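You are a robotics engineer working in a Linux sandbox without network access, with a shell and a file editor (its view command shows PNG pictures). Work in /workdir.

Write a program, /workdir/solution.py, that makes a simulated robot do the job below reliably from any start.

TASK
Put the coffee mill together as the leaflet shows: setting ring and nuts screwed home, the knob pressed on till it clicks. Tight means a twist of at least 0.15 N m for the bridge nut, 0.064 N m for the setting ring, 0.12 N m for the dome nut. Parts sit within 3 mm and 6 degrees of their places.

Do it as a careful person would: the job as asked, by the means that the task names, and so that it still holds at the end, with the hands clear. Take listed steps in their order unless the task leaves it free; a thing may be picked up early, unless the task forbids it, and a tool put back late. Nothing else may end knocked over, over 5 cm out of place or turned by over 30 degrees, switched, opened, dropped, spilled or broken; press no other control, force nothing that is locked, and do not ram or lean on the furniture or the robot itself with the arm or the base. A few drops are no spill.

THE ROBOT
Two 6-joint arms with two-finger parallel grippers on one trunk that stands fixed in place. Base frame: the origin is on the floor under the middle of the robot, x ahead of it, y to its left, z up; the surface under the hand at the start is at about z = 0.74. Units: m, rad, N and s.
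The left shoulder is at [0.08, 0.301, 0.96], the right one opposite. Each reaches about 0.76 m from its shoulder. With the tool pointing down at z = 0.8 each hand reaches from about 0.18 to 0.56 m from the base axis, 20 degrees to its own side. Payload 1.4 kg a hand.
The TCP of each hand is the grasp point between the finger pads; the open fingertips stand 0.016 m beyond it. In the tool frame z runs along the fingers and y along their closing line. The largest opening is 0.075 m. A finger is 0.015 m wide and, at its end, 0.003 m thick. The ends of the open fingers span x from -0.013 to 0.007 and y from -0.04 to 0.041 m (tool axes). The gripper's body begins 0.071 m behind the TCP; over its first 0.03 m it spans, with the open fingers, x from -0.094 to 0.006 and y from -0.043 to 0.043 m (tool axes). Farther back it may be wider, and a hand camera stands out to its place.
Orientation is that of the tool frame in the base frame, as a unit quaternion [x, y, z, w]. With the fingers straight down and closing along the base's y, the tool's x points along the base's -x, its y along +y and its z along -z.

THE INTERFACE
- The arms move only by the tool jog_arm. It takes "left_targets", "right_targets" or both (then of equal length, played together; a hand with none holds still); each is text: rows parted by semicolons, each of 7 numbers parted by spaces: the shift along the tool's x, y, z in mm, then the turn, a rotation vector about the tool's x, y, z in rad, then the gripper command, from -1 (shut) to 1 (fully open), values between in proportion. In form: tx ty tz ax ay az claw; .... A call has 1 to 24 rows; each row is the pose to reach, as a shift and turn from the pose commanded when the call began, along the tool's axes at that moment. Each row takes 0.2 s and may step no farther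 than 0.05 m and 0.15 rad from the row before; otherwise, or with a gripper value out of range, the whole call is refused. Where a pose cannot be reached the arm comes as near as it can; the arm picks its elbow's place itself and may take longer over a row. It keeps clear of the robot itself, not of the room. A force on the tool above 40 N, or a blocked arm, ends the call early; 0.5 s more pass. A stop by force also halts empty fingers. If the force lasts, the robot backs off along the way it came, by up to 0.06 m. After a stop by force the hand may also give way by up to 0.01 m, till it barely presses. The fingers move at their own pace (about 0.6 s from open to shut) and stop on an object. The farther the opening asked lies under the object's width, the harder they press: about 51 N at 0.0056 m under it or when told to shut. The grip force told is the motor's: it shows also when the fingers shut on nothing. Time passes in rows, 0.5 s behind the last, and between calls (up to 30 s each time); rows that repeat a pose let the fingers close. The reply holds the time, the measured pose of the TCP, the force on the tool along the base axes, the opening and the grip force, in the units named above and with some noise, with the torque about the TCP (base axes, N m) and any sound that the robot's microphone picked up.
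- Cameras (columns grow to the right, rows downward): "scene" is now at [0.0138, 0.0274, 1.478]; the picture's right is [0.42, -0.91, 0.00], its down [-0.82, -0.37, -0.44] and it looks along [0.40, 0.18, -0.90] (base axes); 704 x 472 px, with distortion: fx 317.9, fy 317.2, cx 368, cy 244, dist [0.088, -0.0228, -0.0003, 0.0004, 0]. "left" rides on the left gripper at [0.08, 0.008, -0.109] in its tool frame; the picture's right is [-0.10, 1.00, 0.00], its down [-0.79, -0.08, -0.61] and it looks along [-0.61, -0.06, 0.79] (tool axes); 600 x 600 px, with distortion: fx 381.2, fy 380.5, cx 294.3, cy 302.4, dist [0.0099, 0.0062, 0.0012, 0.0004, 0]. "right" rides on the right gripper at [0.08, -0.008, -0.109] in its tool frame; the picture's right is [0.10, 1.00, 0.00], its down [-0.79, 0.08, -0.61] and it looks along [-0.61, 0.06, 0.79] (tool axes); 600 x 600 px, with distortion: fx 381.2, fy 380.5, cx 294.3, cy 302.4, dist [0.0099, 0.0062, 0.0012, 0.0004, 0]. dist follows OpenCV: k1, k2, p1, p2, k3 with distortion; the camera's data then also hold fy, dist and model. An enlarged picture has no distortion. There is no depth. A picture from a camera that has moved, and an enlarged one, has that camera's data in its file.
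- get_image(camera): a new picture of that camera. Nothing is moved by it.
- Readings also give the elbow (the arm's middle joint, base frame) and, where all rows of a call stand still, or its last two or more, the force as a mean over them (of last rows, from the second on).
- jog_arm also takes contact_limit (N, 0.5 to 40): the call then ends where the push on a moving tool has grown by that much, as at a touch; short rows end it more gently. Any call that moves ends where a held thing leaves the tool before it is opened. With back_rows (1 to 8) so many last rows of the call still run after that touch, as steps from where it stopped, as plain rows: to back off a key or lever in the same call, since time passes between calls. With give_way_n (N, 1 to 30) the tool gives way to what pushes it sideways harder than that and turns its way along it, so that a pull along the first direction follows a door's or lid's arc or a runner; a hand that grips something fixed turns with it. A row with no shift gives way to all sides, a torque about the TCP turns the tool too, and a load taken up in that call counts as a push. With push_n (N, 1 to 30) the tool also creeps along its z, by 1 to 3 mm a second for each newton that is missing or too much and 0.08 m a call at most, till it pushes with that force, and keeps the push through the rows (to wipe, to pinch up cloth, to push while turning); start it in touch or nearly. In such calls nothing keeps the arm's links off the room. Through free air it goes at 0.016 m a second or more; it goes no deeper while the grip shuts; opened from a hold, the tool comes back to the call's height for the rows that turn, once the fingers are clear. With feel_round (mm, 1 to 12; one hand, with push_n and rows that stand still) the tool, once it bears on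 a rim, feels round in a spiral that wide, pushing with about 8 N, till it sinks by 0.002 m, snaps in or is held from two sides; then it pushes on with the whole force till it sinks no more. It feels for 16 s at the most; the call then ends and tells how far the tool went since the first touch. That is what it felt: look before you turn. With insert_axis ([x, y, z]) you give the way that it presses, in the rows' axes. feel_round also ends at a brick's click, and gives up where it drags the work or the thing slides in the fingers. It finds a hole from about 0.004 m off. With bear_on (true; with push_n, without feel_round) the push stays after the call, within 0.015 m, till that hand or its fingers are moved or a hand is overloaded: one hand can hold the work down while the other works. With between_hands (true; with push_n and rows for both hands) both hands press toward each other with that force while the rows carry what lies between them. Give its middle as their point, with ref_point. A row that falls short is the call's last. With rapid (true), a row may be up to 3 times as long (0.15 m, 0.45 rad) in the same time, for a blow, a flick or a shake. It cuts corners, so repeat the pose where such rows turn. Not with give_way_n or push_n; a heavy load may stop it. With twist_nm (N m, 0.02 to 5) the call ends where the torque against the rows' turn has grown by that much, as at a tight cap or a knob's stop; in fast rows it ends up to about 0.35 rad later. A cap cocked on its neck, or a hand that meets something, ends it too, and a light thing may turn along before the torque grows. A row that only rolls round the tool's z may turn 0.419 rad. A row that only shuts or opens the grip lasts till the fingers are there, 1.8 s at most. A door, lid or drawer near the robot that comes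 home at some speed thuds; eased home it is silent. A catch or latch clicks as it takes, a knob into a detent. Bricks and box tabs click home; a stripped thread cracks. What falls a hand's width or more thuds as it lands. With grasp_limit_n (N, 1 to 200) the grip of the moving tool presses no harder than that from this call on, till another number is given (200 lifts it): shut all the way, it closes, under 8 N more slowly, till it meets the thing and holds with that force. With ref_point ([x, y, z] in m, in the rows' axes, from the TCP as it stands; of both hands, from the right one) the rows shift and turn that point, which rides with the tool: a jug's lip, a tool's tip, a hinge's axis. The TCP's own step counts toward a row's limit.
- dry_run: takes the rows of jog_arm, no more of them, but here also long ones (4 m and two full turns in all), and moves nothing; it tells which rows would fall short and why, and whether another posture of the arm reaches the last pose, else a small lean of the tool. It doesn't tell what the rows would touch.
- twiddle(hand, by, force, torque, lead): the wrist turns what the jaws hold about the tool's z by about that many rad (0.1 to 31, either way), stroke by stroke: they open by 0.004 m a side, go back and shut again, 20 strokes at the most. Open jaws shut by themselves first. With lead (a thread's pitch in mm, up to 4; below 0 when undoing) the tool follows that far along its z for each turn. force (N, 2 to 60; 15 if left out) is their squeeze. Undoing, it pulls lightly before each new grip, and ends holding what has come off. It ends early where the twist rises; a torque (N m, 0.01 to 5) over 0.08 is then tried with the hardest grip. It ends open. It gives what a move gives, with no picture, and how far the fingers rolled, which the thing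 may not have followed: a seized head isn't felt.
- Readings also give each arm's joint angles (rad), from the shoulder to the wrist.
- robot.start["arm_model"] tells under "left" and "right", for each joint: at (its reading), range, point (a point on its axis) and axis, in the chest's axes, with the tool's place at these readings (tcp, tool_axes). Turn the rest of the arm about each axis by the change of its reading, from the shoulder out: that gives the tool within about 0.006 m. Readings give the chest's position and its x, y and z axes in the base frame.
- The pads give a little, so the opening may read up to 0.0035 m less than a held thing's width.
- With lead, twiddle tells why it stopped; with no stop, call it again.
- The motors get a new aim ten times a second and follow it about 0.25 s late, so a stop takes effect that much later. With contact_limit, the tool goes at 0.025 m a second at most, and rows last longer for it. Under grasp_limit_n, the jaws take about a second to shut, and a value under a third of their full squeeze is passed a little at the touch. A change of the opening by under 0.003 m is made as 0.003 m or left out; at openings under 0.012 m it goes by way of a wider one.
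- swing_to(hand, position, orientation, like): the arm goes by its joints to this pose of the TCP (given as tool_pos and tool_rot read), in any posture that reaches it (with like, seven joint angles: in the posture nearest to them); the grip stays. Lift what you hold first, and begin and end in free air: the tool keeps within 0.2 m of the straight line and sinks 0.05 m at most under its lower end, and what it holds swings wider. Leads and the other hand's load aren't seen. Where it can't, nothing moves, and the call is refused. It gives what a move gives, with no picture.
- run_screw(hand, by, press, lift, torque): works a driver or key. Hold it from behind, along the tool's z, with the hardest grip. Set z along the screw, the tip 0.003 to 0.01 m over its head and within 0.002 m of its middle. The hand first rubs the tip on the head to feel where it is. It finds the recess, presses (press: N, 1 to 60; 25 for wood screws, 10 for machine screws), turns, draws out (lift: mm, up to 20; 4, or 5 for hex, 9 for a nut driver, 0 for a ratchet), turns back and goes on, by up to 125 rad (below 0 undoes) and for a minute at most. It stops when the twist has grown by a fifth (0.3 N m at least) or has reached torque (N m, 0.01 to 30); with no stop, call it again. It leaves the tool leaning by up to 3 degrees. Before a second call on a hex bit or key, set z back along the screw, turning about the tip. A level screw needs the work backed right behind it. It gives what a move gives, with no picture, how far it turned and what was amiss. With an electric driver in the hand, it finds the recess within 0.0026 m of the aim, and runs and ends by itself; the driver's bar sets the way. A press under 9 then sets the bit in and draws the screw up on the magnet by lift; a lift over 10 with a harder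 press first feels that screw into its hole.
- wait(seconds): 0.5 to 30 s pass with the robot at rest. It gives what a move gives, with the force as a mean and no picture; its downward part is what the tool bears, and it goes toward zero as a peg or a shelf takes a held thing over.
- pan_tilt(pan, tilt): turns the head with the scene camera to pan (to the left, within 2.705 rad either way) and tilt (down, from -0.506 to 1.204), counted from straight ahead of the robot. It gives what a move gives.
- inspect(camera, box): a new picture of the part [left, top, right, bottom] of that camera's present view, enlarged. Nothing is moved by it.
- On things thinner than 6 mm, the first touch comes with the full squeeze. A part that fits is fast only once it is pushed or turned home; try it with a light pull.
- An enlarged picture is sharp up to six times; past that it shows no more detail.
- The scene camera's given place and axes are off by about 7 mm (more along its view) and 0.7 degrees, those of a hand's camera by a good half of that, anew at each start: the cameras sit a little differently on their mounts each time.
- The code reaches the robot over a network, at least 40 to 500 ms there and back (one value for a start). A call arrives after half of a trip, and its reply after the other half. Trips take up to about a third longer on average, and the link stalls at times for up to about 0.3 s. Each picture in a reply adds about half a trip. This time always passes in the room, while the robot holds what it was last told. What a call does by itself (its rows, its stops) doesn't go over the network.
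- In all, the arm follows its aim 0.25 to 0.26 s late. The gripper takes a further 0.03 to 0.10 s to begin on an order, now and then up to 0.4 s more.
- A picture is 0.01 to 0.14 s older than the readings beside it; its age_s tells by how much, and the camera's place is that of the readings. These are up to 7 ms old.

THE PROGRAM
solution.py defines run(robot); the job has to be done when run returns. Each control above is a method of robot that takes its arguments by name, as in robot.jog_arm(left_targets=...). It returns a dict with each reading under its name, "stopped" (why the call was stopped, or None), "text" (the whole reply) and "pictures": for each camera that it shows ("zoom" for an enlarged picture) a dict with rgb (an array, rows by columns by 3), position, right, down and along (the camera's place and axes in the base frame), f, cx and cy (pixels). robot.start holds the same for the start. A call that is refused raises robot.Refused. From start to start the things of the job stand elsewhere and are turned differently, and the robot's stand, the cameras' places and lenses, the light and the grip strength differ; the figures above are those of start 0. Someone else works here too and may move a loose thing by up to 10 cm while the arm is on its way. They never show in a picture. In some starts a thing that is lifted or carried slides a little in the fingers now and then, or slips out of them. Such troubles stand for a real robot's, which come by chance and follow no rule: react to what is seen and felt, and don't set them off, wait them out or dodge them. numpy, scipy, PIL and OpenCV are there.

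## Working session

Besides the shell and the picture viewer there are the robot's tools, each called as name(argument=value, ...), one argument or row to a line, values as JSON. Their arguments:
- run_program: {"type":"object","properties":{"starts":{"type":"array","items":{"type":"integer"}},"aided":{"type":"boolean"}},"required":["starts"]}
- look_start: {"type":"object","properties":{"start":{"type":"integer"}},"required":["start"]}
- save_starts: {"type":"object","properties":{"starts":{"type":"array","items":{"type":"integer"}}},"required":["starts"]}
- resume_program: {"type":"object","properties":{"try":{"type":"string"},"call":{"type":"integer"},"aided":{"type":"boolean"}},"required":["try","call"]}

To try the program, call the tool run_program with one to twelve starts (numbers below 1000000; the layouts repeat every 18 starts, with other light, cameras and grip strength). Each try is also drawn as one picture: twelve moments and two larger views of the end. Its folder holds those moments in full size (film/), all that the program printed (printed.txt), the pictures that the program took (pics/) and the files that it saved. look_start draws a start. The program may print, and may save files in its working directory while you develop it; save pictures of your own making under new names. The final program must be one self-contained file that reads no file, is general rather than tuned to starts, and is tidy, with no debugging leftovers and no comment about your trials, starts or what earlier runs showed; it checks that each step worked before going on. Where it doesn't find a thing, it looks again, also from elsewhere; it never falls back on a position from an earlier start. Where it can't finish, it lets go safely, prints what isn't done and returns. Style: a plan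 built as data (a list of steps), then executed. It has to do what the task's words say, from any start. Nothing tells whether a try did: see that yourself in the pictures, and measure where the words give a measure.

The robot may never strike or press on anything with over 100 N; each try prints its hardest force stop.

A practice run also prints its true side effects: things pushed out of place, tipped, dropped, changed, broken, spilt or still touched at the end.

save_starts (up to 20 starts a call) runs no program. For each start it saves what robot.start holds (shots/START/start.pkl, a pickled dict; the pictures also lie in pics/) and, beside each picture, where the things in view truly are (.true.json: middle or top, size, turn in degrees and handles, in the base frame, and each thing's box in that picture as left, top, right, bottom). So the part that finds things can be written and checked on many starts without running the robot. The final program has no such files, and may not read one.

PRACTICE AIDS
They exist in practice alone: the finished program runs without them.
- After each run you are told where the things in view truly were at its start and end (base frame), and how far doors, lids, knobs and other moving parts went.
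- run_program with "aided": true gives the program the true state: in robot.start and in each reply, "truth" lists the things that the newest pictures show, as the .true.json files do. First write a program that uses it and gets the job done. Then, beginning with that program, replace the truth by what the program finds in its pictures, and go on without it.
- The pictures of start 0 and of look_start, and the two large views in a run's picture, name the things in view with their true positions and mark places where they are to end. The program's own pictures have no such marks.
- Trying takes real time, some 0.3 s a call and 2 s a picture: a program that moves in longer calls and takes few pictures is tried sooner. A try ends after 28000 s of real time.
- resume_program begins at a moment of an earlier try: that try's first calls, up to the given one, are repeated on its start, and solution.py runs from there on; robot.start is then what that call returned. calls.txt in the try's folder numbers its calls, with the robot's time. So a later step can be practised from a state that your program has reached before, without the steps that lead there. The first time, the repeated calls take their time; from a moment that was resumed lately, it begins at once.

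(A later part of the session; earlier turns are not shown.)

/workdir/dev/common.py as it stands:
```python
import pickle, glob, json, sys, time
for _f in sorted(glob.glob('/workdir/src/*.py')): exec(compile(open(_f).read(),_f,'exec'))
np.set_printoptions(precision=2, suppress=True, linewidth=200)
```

```bash
cd /workdir && ls && wc -l src/* && cat dev/cfg.py
```

```text
cks
data
dev
log.txt
pics
runs
shots
solution.py
src
start0
    12 src/00_head.py
    89 src/10_geometry.py
    99 src/20_mesh.py
   184 src/30_view.py
    80 src/35_kinematics.py
    82 src/40_shapes.py
    61 src/42_hand.py
    29 src/45_rest.py
   102 src/50_belief.py
   130 src/55_match.py
   100 src/60_arm.py
   132 src/62_world.py
   202 src/65_rig.py
   145 src/70_eyes.py
   207 src/72_search.py
   124 src/75_holds.py
   134 src/77_route.py
   131 src/78_finder.py
   138 src/80_hands.py
   320 src/85_mill.py
   236 src/87_screw.py
    67 src/90_plan.py
  2804 total
```

```bash
cd /workdir && cat dev/mock.py && cat dev/mk.sh && cat src/77_route.py
```

```text
# kinematic mock: python3 dev/mock.py CHECKPOINT [stop]  -> runs the rest of the plan without pictures
import os,sys
os.makedirs('/tmp/mock%d'%os.getpid(),exist_ok=True); CK=[os.path.abspath(a) for a in sys.argv[1:] if a.endswith('pkl')]; os.chdir('/tmp/mock%d'%os.getpid())
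exec(open('/workdir/dev/common.py').read()); exec(compile(open('/workdir/dev/hooks.py').read(),'hooks','exec'))
class R: start=pickle.load(open('/workdir/shots/0/start.pkl','rb'))
class All(dict):
    def __contains__(s,k): return True
def command(s,arm,aims,**k):
    arm.q=np.array(aims[-1]); arm.aim=forward(arm.hand,arm.q); arm.lead*=0; arm.opening=arm.asked or Dev.width; s.heard='snap'; return True
def follow(s,arm,path,*a,**k):
    if leeway(np.array(path)).min()<=1e-4: OUT.append(f'!limit{np.argmin(np.minimum(path[-1]-LIMITS[:,0],LIMITS[:,1]-path[-1]))+1}')
    return command(s,arm,path)
Rig.command,Rig.follow=command,follow; Rig.anchor=Rig.press=lambda *a,**k: True
Rig.settle=lambda s,arm,goal,point=pose(),**k: follow(s,arm,[arm.solve(goal@inv(point))])
Eyes.glance=Eyes.picture=Eyes.follow_slide=lambda *a,**k: None; Eyes.take_in=lambda *a,**k: All(); Finder.confirm=Finder.face_case=Mill.sight_crank=lambda *a: True
_tk=Hands.take
def take(s,arm,body,grip): Dev.width=grip.width; _tk(s,arm,body,grip); OUT.append(arm.hand[0].upper()+f'{np.degrees(angle(arm.T[:3,2],-UP)):.0f}')
Hands.take=take
wrap_log(Hands,'let_go',lambda s,r,arm,*a: OUT.append(f'>{np.degrees(angle(arm.T[:3,2],-UP)):.0f}e{arm.q[2]:.1f}'))
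_rg=Turning.regrip
def regrip(s,*a): Dev.width=s.width-.001; _rg(s,*a)
Turning.regrip=Screwing.regrip=regrip
def srun(s):
    Dev.width=.035
    if s.step.held: s.steady()
    else: s.rig.park(s.helper)
    s.come_down(s.first); s.body.sink(s.mill.offset(s.step)[1]*MM); OUT.append(f'stroke{abs(s.last-s.first):.1f}')
Screwing.run=srun
def seek(s,b):
    if not b.known: raise Trouble('unknown')
Finder.seek=seek
_rt=route
def route(w,body,goal,*a):
    try: return _rt(w,body,goal,*a)
    except Trouble:
        g=grips_for(body)
        for nm,st in(('from',Station(spun(levelled(body.T),24) if body.shape.turned else [body.T])),('to',goal)):
            for arm in w.arms.values():
                h=Holds(w,arm,st,g,w.obstacles(arm,body,arms=False)); n=np.isfinite(h.costs).sum(); at=h.best(); OUT.append(f'{nm}{arm.hand[0]}:{n}/{at and round(h.costs[at],1)}')
        OUT.append(f'spots{len(free_spots(w,body)[0])}'); raise
for ck in CK:
    w,rig,eyes,k0=restore(R,ck); mill=Mill(Hands(rig,eyes)); OUT=[ck.split('/')[-1][:-4]]; t0=time.time()
    for st in PLAN[k0:int(os.environ.get('STOP',99))]:
        OUT.append('| '+st.name.replace('bridge nut ','nut').split()[0][:6])
        try: getattr(mill,st.action)(st)
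        except Trouble as e:
            OUT.append(f'**{e}**')
            for a in w.arms.values(): a.load=None; a.q=np.array([-SIDES[a.hand]*1.6,.35,1.4,1.3,0,0])
            if st.action in('lower','screw','key','press','slide'): w[st.name].put(inv(mill.case.T)@mill.place(st,st.seat),spread([1e-3]*6),mill.case)
        if st.action=='stand': OUT.append(f"@{mill.case.T[0,3]:.2f},{mill.case.T[1,3]:.2f},{np.degrees(yaw_of(mill.case.T)):.0f} c{_sites(w)[1][0]:.1f}")
    print(*OUT,f'{time.time()-t0:.0f}s',flush=True)
#!/bin/bash
# mk.sh layouts... : mock them on two cores
cd /workdir; printf '%s\n' "$@" | xargs -P2 -I{} sh -c 'python3 dev/mock.py cks/L{}.pkl 2>&1 | tail -3' | sed -u 's/no way to bring the [a-z 12]* to its place/NOWAY/g; s/ | drawer | ring/ | burr/; s/ | dome | drawer//'
# ---------------------------------------------------------------- how a thing gets from here to there

CHANGE_OF_GRIP = 2.5


def free_spots(world, body, count=24):
    """Level places on the table or the boards with room around them, and how much room (m)."""
    spots = np.array([(x, y, TABLE) for x in np.arange(0.21, 0.56, 0.015) for y in np.arange(-0.3, 0.6, 0.015)])
    spots = spots[world.inland(spots) > 0.025]
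    ring = level(circle(body.shape.radius + 0.008, 12), 0)
    spots[:, 2] = world.floor(spots[:, None] + ring).max(1)
    spots = spots[world.floor(spots[:, None] + ring * (1 if body.shape.turned else 0.35)).min(1) == spots[:, 2]]
    room = world.elbow_room(spots, body) - body.shape.radius
    reach = np.max([np.linalg.norm((spots - foot(hand))[:, :2], axis=1) for hand in SIDES], 0)
    chosen = []
    for k in np.argsort(np.maximum(reach, 0.42) - 2 * np.minimum(room, 0.05)):
        if room[k] > 0.012 and len(chosen) < count and all(norm(spots[k] - spots[j]) > 0.04 for j in chosen):
            chosen.append(k)
    return spots[chosen], room[chosen]


def rested(shape, T):
    """A shape that is turned as at T, with its middle over the origin and its lowest point level with it."""
    R = T[:3, :3]
    return pose(R, -np.r_[R[:2] @ shape.centre, (shape.corners @ R[2]).min()])


def stages(world, body):
    """Stations at which a body can be put down to be taken up again in another way.

    One that is being turned over may be let go a little short of that, to drop the rest of the way."""
    shape, upright = body.shape, body.T[2, 2] > 0.9 and not body.parent
    tilts = np.array([0, -1, 1, -2, 2][:1 if upright else 5 if shape.high[2] < 0.02 else 3]) * 0.17
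    ways = [([rested(shape, T)], 0, 1) for T in spun(pose(), 8) if not shape.turned]
    if shape.turned and body.kind != 'spindle':
        ways.append(([rested(shape, T @ turn(y=tilt)) for tilt in tilts for T in spun(pose(), 24)],
                     np.repeat(12 * tilts ** 2, 24) + 3 * ('washer' in body.kind), 24))
    if body.kind in LYING and (body.kind == 'spindle' or body.T[2, 2] < 0.5):
        slopes = np.radians(LYING[body.kind]) + tilts[:3]
        ways += [([rested(shape, half) for slope in slopes for half in spun(T @ turn(y=slope), 2)],
                  np.repeat(30 * tilts[:3] ** 2, 2) + 0.5, 2) for T in spun(pose(), 8)]
    return [Station(shift(*spot) @ poses, cost=cost + 2 * short_of(room, 0.05), stable=stable)
            for spot, room in zip(*free_spots(world, body)) for poses, cost, stable in ways]


def sites(world):
    """Poses in which the case can stand, the present one first, and how awkward each makes the work.

    The left hand must reach the studs from above and the drawer's start, the right one the spindle from the side."""
    case, drawer = world['case'], world['drawer']
    spots = [shift(x, y, TABLE) for x in np.arange(0.32, 0.48, 0.01) for y in np.arange(-0.08, 0.3, 0.01)]
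    poses = np.concatenate([[case.T], *(spun(spot, 24) for spot in spots)])

    def at(xs, ys):
        points = np.array([(x * MM, y * MM, 0, 1) for x in xs for y in ys])
        return points @ poses[:, :3].transpose(0, 2, 1)

    def reach(hand, points):
        return np.linalg.norm((points - foot(hand))[..., :2], axis=-1).max(1)

    base, lane = at(*[np.linspace(-69, 69, 7)] * 2), at(np.linspace(-50, 50, 5), np.linspace(-190, -80, 5))
    rim = at(*[np.linspace(-80, 80, 5)] * 2)
    room, lane_room = world.elbow_room(base, case).min(1), world.elbow_room(lane, case, drawer).min(1)
    helper, overhang = foot('right') - poses[:, :3, 3], -world.inland(base).min(1)
    askew = np.arctan2(poses[:, 1, 0], poses[:, 0, 0]) - np.arctan2(helper[:, 1], helper[:, 0]) + np.radians(115)
    costs = (beyond(reach('left', at((-51, 51), [0])), 0.37, 0.03) + beyond(0.345, poses[:, 0, 3], 0.015)
             + beyond(abs(reach('right', at([0], [0])) - 0.5), 0.025, 0.03) + beyond(reach('left', at([0], [-170])), 0.45, 0.03)
             + 2 * np.sin(askew) ** 2 - np.cos(askew) + 2 * short_of(room, 0.045) + 12 * short_of(lane_room, 0.03)
             + beyond(-world.inland(lane).min(1), 0.03, 0.035) + beyond(overhang, 0.03, 0.025)
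             + (world.floor(rim) > TABLE).any(1))
    barred = (world.floor(base) > TABLE).any(1) | (room < 0.012) | (overhang > 0.055)
    order = np.where(barred, np.inf, costs)[1:].reshape(-1, 24).argsort(0)[:12:3] * 24 + np.arange(24) + 1
    chosen = [0, *(k for k in order.ravel() if not barred[k])]
    return poses[chosen], costs[chosen]


def as_it_lies(world, body):
    """The station at which a body is. A round one may be taken at any turn, such as along the edge of a board."""
    if not body.shape.turned:
        return Station([body.T])
    edgewise = [spun(body.T @ turn(z=yaw_of(inv(body.T) @ world[name].T)), 4) for name in BOARDS]
    return Station(np.concatenate([spun(levelled(body.T), 24), *edgewise]))


def route(world, body, goal, change=CHANGE_OF_GRIP):
    """The first leg of the cheapest way to the goal: the arm, its grip, the tool's pose, and where to put the body."""
    grips, arms = grips_for(body), list(world.arms.values())
    obstacles = world.obstacles(arms[0], body, arms=False)

    def holds(station):
        return [Holds(world, arm, station, grips, obstacles) for arm in arms]

    def cheapest(stops):
        while True:
            takes = np.array([[each.costs[:each.station.stable].min(0) for each in stop] for stop in stops])
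            cost, path = shortest(takes, np.array([[each.costs.min(0) for each in stop] for stop in stops]), change)
            unchecked = []
            for k, (stop, (arm, grip)) in enumerate(path):
                each = stops[stop][arm]
                at = each.costs[:None if k % 2 else each.station.stable, grip].argmin(), grip
                unchecked += [(each, at)] * (not each.checked[at])
            if np.isinf(cost) or not unchecked:
                return cost, path
            for each, at in unchecked:
                if not each.checked[at]:
                    each.check(at)

    stops = [holds(as_it_lies(world, body)), holds(goal)]
    cost, path = cheapest(stops)
    if cost > change + 1 and body.kind != 'case':
        stops += [holds(stage) for stage in stages(world, body)]
        cost, path = cheapest(stops)
    if np.isinf(cost):
        raise Trouble(f'no way to bring the {body.name} to its place')
    (_, (arm, grip)), (stop, _) = path[:2]
    taking = stops[0][arm]
    return arms[arm], grips[grip], taking.tools[taking.costs[:, grip].argmin(), grip], stops[stop][arm].station


def shortest(takes, puts, change):
    """The cheapest chain of holds from stop 0 to stop 1, given the costs of taking and putting by stop, arm and grip."""
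    grips, takes, puts = takes.shape[2], takes.reshape(len(takes), -1), puts.reshape(len(puts), -1)
    held, trails = takes[0], [[(0, k)] for k in range(takes.shape[1])]
    best = np.inf, []
    for _ in range(4 if len(puts) > 2 else 1):
        k = (held + puts[1]).argmin()
        best = min(best, (held[k] + puts[1, k], trails[k] + [(1, k)]), key=first)
        if len(puts) > 2:
            put = held + puts[2:]
            by = put.argmin(1)
            taken = put.min(1)[:, None] + change + takes[2:]
            held = taken.min(0)
            trails = [trails[by[m]] + [(m + 2, by[m]), (m + 2, k)] for k, m in enumerate(taken.argmin(0))]
    return best[0], [(stop, divmod(k, grips)) for stop, k in best[1]]
```

```bash
cd /workdir && cat src/00_head.py src/10_geometry.py src/50_belief.py src/55_match.py src/60_arm.py
```

```text
import collections
import contextlib
import copy
import dataclasses
import functools
import itertools
import types

import cv2
import numpy as np
from scipy.spatial import ConvexHull, cKDTree
from scipy.spatial.transform import Rotation
# ---------------------------------------------------------------- rigid motions

MM = 0.001
UP = np.array([0.0, 0.0, 1.0])
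ALL_ROUND = np.arange(24) * np.pi / 12


def first(item):
    return item[0]


def unit(v):
    v = np.asarray(v, float)
    return v / (np.linalg.norm(v, axis=-1, keepdims=True) + 1e-12)


def norm(v):
    return float(np.linalg.norm(v))


def skew(v):
    return np.array([[0, -v[2], v[1]], [v[2], 0, -v[0]], [-v[1], v[0], 0]])


def rot(v):
    return cv2.Rodrigues(np.array(v, float))[0]


def rotvec(R):
    return Rotation.from_matrix(R).as_rotvec()


def pose(R=None, p=(0, 0, 0)):
    T = np.eye(4)
    if R is not None:
        T[:3, :3] = R
    T[:3, 3] = p
    return T


def shift(x=0.0, y=0.0, z=0.0):
    return pose(None, (x, y, z))


def turn(x=0.0, y=0.0, z=0.0):
    return pose(rot((x, y, z)))


def inv(T):
    return pose(T[:3, :3].T, -T[:3, :3].T @ T[:3, 3])


def apply(T, points):
    return np.asarray(points) @ T[:3, :3].T + T[:3, 3]


def nudged(T, d):
    """T shifted by d[:3] and turned about its own origin by d[3:], both in its parent's axes."""
    return pose(rot(d[3:]) @ T[:3, :3], T[:3, 3] + d[:3])


def gap(A, B):
    """The nudge that takes pose A to pose B."""
    return np.r_[B[:3, 3] - A[:3, 3], rotvec(B[:3, :3] @ A[:3, :3].T)]


def swing(a, b):
    """The least rotation that takes direction a to direction b."""
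    axis = np.cross(a, b)
    if norm(axis) < 1e-9:
        axis = np.cross(a, (0.6, 0.8, 0.0)) * 1e-9
    return rot(axis / (norm(axis) + 1e-30) * np.arctan2(norm(axis), np.dot(a, b)))


def stood(T, goal, turned):
    """The goal; for a turned body, with the spin that it has at T."""
    return pose(swing(T[:3, 2], goal[:3, 2]) @ T[:3, :3], goal[:3, 3]) if turned else goal


def angle(a, b):
    return float(np.arccos(np.clip(np.dot(unit(a), unit(b)), -1, 1)))


def yaw_of(T):
    return float(np.arctan2(T[1, 0], T[0, 0]))


def wrap(a, period=2 * np.pi):
    return (a + period / 2) % period - period / 2
# ---------------------------------------------------------------- what is known, and how well

class Frame:
    """A pose, and how a change in each of the unknowns would nudge it."""

    def __init__(self, T, J):
        self.T, self.J = T, J

    def __matmul__(self, local):
        T = self.T @ local
        J = self.J.copy()
        J[:3] -= skew(T[:3, 3] - self.T[:3, 3]) @ self.J[3:]
        return Frame(T, J)

    def seen_from(self, other):
        local = inv(other.T) @ self.T
        return Frame(local, twice(other.T[:3, :3].T) @ (self.J - (other @ local).J))


def twice(R):
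    return np.kron(np.eye(2), R)


def spread(*deviations):
    return np.diag(np.square(np.hstack(deviations)))


def about_point(point, shifts, turns):
    """The doubt of a pose that may shift, and turn about a point away from its origin."""
    lever = np.eye(6)
    lever[:3, 3:] = skew(point)
    return lever @ spread(np.broadcast_to(shifts, 3), np.broadcast_to(turns, 3)) @ lever.T


class Belief:
    """One Kalman filter over all unknown poses and calibrations."""

    ROOM = 240

    def __init__(self):
        self.values, self.slots = {}, {}
        self.P = np.zeros((self.ROOM, self.ROOM))

    def put(self, name, value, covariance):
        """Set an unknown afresh, independent of all others."""
        if name not in self.slots:
            first = max((s.stop for s in self.slots.values()), default=0)
            self.slots[name] = slice(first, first + len(covariance))
        s = self.slots[name]
        self.values[name] = value
        self.P[s] = self.P[:, s] = 0
        self.P[s, s] = covariance

    def blur(self, name, covariance, keep=1.0):
        s = self.slots[name]
        if keep < 1:
            self.values[name] = self.values[name] * keep
            self.P[s] *= keep
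            self.P[:, s] *= keep
        self.P[s, s] += covariance

    def state(self):
        return dict(self.values), self.P.copy()

    def restore(self, state):
        self.values, self.P = dict(state[0]), state[1].copy()

    def fixed(self, T):
        return Frame(T, np.zeros((6, self.ROOM)))

    def follow(self, parent, name):
        """The frame that the unknown pose of this name makes within its parent."""
        frame = parent @ self.values[name]
        frame.J[:, self.slots[name]] += twice(parent.T[:3, :3])
        return frame

    def replace(self, name, frame):
        """Let the unknown pose of this name be a frame derived from the others."""
        s = self.slots[name]
        rows = frame.J @ self.P
        own = rows @ frame.J.T
        self.P[s], self.P[:, s] = rows, rows.T
        self.P[s, s] = own
        self.values[name] = frame.T

    def doubt(self, frame):
        return frame.J @ self.P @ frame.J.T

    def learn(self, J, information, pull):
        """Take in a measurement of J times the unknowns: its information, and that times the surprise."""
        PJ = self.P @ J.T
        gain = PJ @ np.linalg.inv(np.eye(len(J)) + information @ J @ PJ)
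        step = gain @ pull
        self.P -= gain @ information @ PJ.T
        self.P = (self.P + self.P.T) / 2
        for name, value in self.values.items():
            change = step[self.slots[name]]
            self.values[name] = nudged(value, change) if value.ndim == 2 else value + change

    def observe(self, J, surprise, deviations):
        weights = np.diag(1 / np.square(deviations))
        self.learn(J, weights, weights @ surprise)
# ---------------------------------------------------------------- fitting a shape to a picture

class Trace:
    """The visible edges of a shape at T (camera's frame), and how a nudge of T would move them across themselves."""

    def __init__(self, view, shape, T, others, count=160):
        self.view, self.shape = view, shape
        self.points, self.edges, self.rim = outline(view, shape, T, others, count)
        self.move(T)

    def move(self, T):
        view, shape = self.view, self.shape
        self.T = T
        there = apply(T, self.points)
        self.pixels = view.pixels(there)
        self.normals = edge_normals(view, shape, T, self.points, self.edges)
        self.zoom = view.f / max(np.median(there[:, 2]), 0.03) if len(there) else 1.0
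        push = np.c_[self.normals, -(self.normals * there[:, :2]).sum(1) / there[:, 2]] * view.f / there[:, 2:]
        twist = np.cross(there - T[:3, 3], push)
        if shape.turned:
            twist -= np.outer(twist @ T[:3, 2], T[:3, 2])
        swell = (push * (unit(shape.sides[self.edges].sum(1)) @ T[:3, :3].T)).sum(1)
        self.slopes = np.c_[push, twist, swell]


class Fit:
    """A shape drawn onto the edges of a picture, beginning at start. It is expected at mean, with that doubt.

    A seventh unknown lets the shape swell a little, so that bevels and glare do not pass for distance."""

    def __init__(self, view, shape, start, mean, doubt, others, width):
        stiffness = np.linalg.inv(np.pad(doubt, (0, 1)) + spread([2e-5] * 3, [2e-4] * 3, 1.5e-4))
        trace = Trace(view, shape, start, others)
        self.T, self.quality, self.trace = start, 0.0, trace
        finest = max(0.8, 0.16 * MM * trace.zoom)
        widths = np.geomspace(max(width, finest), finest, 2 + int(2 * np.log2(max(width / finest, 1))))
        for k, width in enumerate(widths):
            if k and k == len(widths) - 2:
                trace = Trace(view, shape, self.T, others)
            if len(trace.points) < 12:
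                return
            trace.move(self.T)
            J = trace.slopes
            offsets, strengths = peaks(view.contrast(trace.pixels, trace.normals, int(3 * width + 2)))
            home, step = np.r_[gap(self.T, mean), 0], np.zeros(7)
            for _ in range(4):
                near = strengths * np.exp(-0.5 * ((offsets - (J @ step)[:, None]) / width) ** 2)
                total = near.sum(1)
                found, trust = (near * offsets).sum(1) / (total + 1e-12), total / (total + 0.15)
                weights = trust * min(0.25, 16 / len(J)) / width ** 2
                information, pull = J.T @ (J * weights[:, None]), J.T @ (weights * found)
                step = np.linalg.solve(information * 8 + stiffness, pull * 8 + stiffness @ home)
            self.T = nudged(self.T, step[:6])
        self.trace, self.hits = trace, near.max(1)
        self.quality = float(self.hits.mean())
        share = information[:6, 6] / (information[6, 6] + stiffness[6, 6])
        self.information = information[:6, :6] - np.outer(share, information[6, :6])
        self.pull = pull[:6] - share * pull[6] - self.information @ home[:6]
        moved = np.linalg.solve(self.information + stiffness[:6, :6], self.pull)
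        self.surprise = float(moved @ stiffness[:6, :6] @ moved)

    def merit(self):
        return self.quality - 0.006 * self.surprise if self.quality else -1.0


def likely_starts(view, trace, doubt, count=3):
    """Poses within the doubt at which the traced edges lie best on those of the picture."""
    T, pixels = trace.T, trace.pixels
    there = apply(T, trace.points)
    centre = there.mean(0)
    flat = np.c_[np.eye(2), -centre[:2] / centre[2]] * view.f / centre[2]
    slide = flat @ np.c_[np.eye(3), -skew(centre - T[:3, 3])]
    scatter = slide @ doubt @ slide.T + np.eye(2)
    gain = doubt @ slide.T @ np.linalg.inv(scatter)
    sizes, ways = np.linalg.eigh(doubt - gain @ slide @ doubt)
    root = ways * np.sqrt(np.maximum(sizes, 0))
    _, bends, modes = np.linalg.svd(trace.slopes[:, :6] @ root / np.sqrt(len(pixels)), full_matrices=False)
    scale = min(1.0, 1 / (trace.shape.grain * trace.zoom) * 1.3, 3.0 / max(bends[0], 1e-3))
    steps = [np.linspace(-2.4, 2.4, n + 1)[:-1] + 2.4 / n for n in np.clip(bends[:3] * scale, 0, 3).round().astype(int) * 2 + 1]
    reach = np.minimum(np.sqrt(np.diag(scatter)) * 3.5 + 2, 200)
    edges = EdgeMap(view, pixels.min(0) - reach - 3 * bends[0], pixels.max(0) + reach + 3 * bends[0], scale)
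    reach = np.ceil(reach * scale).astype(int)
    shifts = np.stack(np.meshgrid(*(np.arange(-r, r + 1) / scale for r in reach)), -1)
    unlikely = 0.006 * np.einsum('ijk,kl,ijl->ij', shifts, np.linalg.inv(scatter), shifts)
    some = np.linspace(0, len(pixels) - 1, min(len(pixels), 70)).astype(int)
    found = []
    for amounts in itertools.product(*steps):
        bend = root @ modes[:3].T @ amounts
        score = edges.slide(view.pixels(apply(nudged(T, bend), trace.points[some])), trace.normals[some], reach)
        score = score - unlikely - 0.006 * np.dot(amounts, amounts)
        found += [(score[at], bend + gain @ shifts[at]) for at in summits(score, count)]
    found.sort(key=first, reverse=True)
    kept = []
    for score, nudge in found:
        apart = (np.sqrt(np.mean((trace.slopes[:, :6] @ (nudge - other)) ** 2)) * scale > 1.6 for other in kept)
        if len(kept) < count and score > found[0][0] - 0.12 and all(apart):
            kept.append(nudge)
    return [nudged(T, nudge) for nudge in kept], 1.6 / scale


def summits(score, count):
    """Where a table has its highest local maxima."""
    score = np.ascontiguousarray(score, np.float32)
    rows, columns = np.nonzero(score >= cv2.dilate(score, np.ones((5, 5), np.uint8)))
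    best = np.argsort(-score[rows, columns])[:count]
    return list(zip(rows[best], columns[best]))


def match(view, shape, T, doubt, others):
    """The best fit of a shape that is expected at T (camera's frame), or None if too little of it shows."""
    trace = Trace(view, shape, T, others)
    if len(trace.points) < 16:
        return None
    slopes = trace.slopes[:, :6]
    width = 1.5 * np.sqrt(np.mean(((slopes @ doubt) * slopes).sum(1)))
    starts = [T]
    if width > max(2.0, 0.6 * shape.grain * trace.zoom):
        starts, width = likely_starts(view, trace, doubt)
    return max((Fit(view, shape, start, T, doubt, others, width) for start in starts), key=Fit.merit)


def preference(view, shape, poses, others):
    """By how much the edges that only the first of two poses has are seen better than those that only the second has."""
    traces, seen = [Trace(view, shape, T, others, 700) for T in poses], []
    for trace, other in (traces, traces[::-1]):
        own = cKDTree(other.pixels).query(trace.pixels)[0] > 2 * MM * trace.zoom
        offsets, strengths = peaks(view.contrast(trace.pixels, trace.normals, 6))
        hits = (strengths * np.exp(-0.5 * (offsets / (0.7 * MM * trace.zoom)) ** 2)).max(1)
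        seen.append(np.mean([*hits[own], *[0.3] * 6]))
    return seen[0] - seen[1]
# ---------------------------------------------------------------- an arm as it really stands

# How far a joint's command must run ahead of it before it moves (rad), how hard it then pulls (N m / rad),
# and how far it moves the tool (m / rad).
STICKING = np.array([3.8, 13.0, 7.5, 4.5, 6.3, 6.8]) * 1e-3
STIFFNESS = np.array([80.0, 80.0, 80.0, 10.0, 10.0, 10.0])
LEVERS = np.array([0.4, 0.4, 0.35, 0.25, 0.17, 0.08])
# How far the readings may be off at the arm's foot, in its joints (see Arm.frame), and from move to move.
FOOT_DOUBT = spread([3 * MM] * 3, [0.01] * 3)
JOINT_DOUBT = spread([0.018] * 3, [0.035] * 3, 0.003, 0.003, 0.01, 0.01, [0.005] * 3, [0.0015] * 6)
DRIFT = spread([0.7 * MM] * 3, [0.003] * 3)


class Arm:
    """The readings of one arm, and its true pose as learnt from pictures.

    The joints are off by a constant, by their give under weight and by their play; what is left over drifts."""

    def __init__(self, hand, start, belief):
        self.hand, self.belief = hand, belief
        self.q = joint_angles(hand, start['arm_model'][hand]['at'])
        self.aim = forward(hand, self.q)
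        self.lead = np.zeros(6)
        self.opening = self.asked = WIDEST
        self.load = self.grip = None
        self.shunned = []
        self.mount = inv(self.aim) @ camera_pose(start['pictures'][hand])
        belief.put(hand + ' foot', shift(*foot(hand)), FOOT_DOUBT)
        belief.put(hand + ' joints', np.r_[np.zeros(6), 1, 0.5, 4, 4, np.full(3, 3), np.full(6, -1.2)] * 1e-3, JOINT_DOUBT)
        belief.put(hand + ' tool', pose(), spread([1.5 * MM] * 3, [0.008] * 3))
        belief.put(hand + ' drift', np.zeros(6), DRIFT)
        belief.put(hand + ' camera', self.mount, spread([3.5 * MM] * 3, [0.006] * 3))

    def read(self, T):
        """Take note of a reading of the tool's pose."""
        q = inverse(self.hand, T)
        moved = norm((q - self.q) * LEVERS)
        if moved > 0.4 * MM:
            keep = np.exp(-moved / 0.12 - 0.1)
            self.belief.blur(self.hand + ' drift', DRIFT * (1 - keep ** 2), keep)
        self.q, self.lead = q, inverse(self.hand, self.aim) - q - self.sag(q)

    def unlearn(self):
        """What was learnt of the arm in other postures may not hold in this one."""
        self.belief.blur(self.hand + ' foot', FOOT_DOUBT / 3)
        self.belief.blur(self.hand + ' joints', JOINT_DOUBT / 3)

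    def sag(self, q):
        """How much farther the joints must be told to go to bear the load."""
        if not self.load:
            return np.zeros(6)
        mass, middle = MASSES.get(self.load.kind, (0.02, (0, 0, 0)))
        lever = forward(self.hand, q)[:3, :3] @ apply(self.load.local, np.array(middle) * MM)
        return jacobian(self.hand, q).T @ np.r_[UP, np.cross(lever, UP)] * mass * 9.81 / STIFFNESS

    def frame(self, q=None):
        """Where the tool truly is at these readings."""
        hand, belief = self.hand, self.belief
        q = self.q if q is None else q
        weight = weight_torques(hand, q)
        errors = np.c_[np.eye(6), np.diag(weight)[:, 1:5], np.diag(np.tanh(weight / 0.15))[:, 3:],
                       np.diag(np.clip(self.lead / STICKING * 1.3, -1, 1))]
        q = q + errors @ belief.values[hand + ' joints']
        base = belief.follow(belief.fixed(pose()), hand + ' foot')
        frame = base @ (shift(*-foot(hand)) @ forward(hand, q))
        frame.J[:, belief.slots[hand + ' joints']] += jacobian(hand, q) @ errors
        frame = belief.follow(frame, hand + ' tool')
        frame.J[:, belief.slots[hand + ' drift']] += np.eye(6)
        return Frame(nudged(frame.T, belief.values[hand + ' drift']), frame.J)

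    @property
    def T(self):
        return self.frame().T

    def camera(self):
        return self.belief.follow(self.frame(), self.hand + ' camera')

    def solve(self, T):
        """The readings at which the tool truly is at T."""
        q = inverse(self.hand, T)
        for _ in range(3):
            q = inverse(self.hand, nudged(forward(self.hand, q), gap(self.frame(q).T, T)))
        return q

    def nearest(self, T):
        """Readings within the joints' ranges at which the tool is at T's place, leaning if it must."""
        q = self.solve(T)
        if leeway(q) < 0.01:
            q = self.solve(pose(self.frame(np.clip(q, *(LIMITS + (0.02, -0.02)).T)).T[:3, :3], T[:3, 3]))
        return np.clip(q, *LIMITS.T)

    def solids(self, q=None, opening=None):
        """The hand and the links as they stand, or as they would at other readings."""
        q = self.q if q is None else q
        T = self.frame(q).T
        links = [(shape, pose(swing(UP, unit(b - a)), a)) for (_, shape), (a, b) in zip(LINKS, link_ends(self.hand, q))]
        return [(fingers_shape(opening or self.opening), T), (PALM, T), (SHELL, T), *links]

    def skin(self, q=None, opening=None):
        return np.vstack([apply(T, np.vstack([shape.skin[0], shape.corners])) for shape, T in self.solids(q, opening)])
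```

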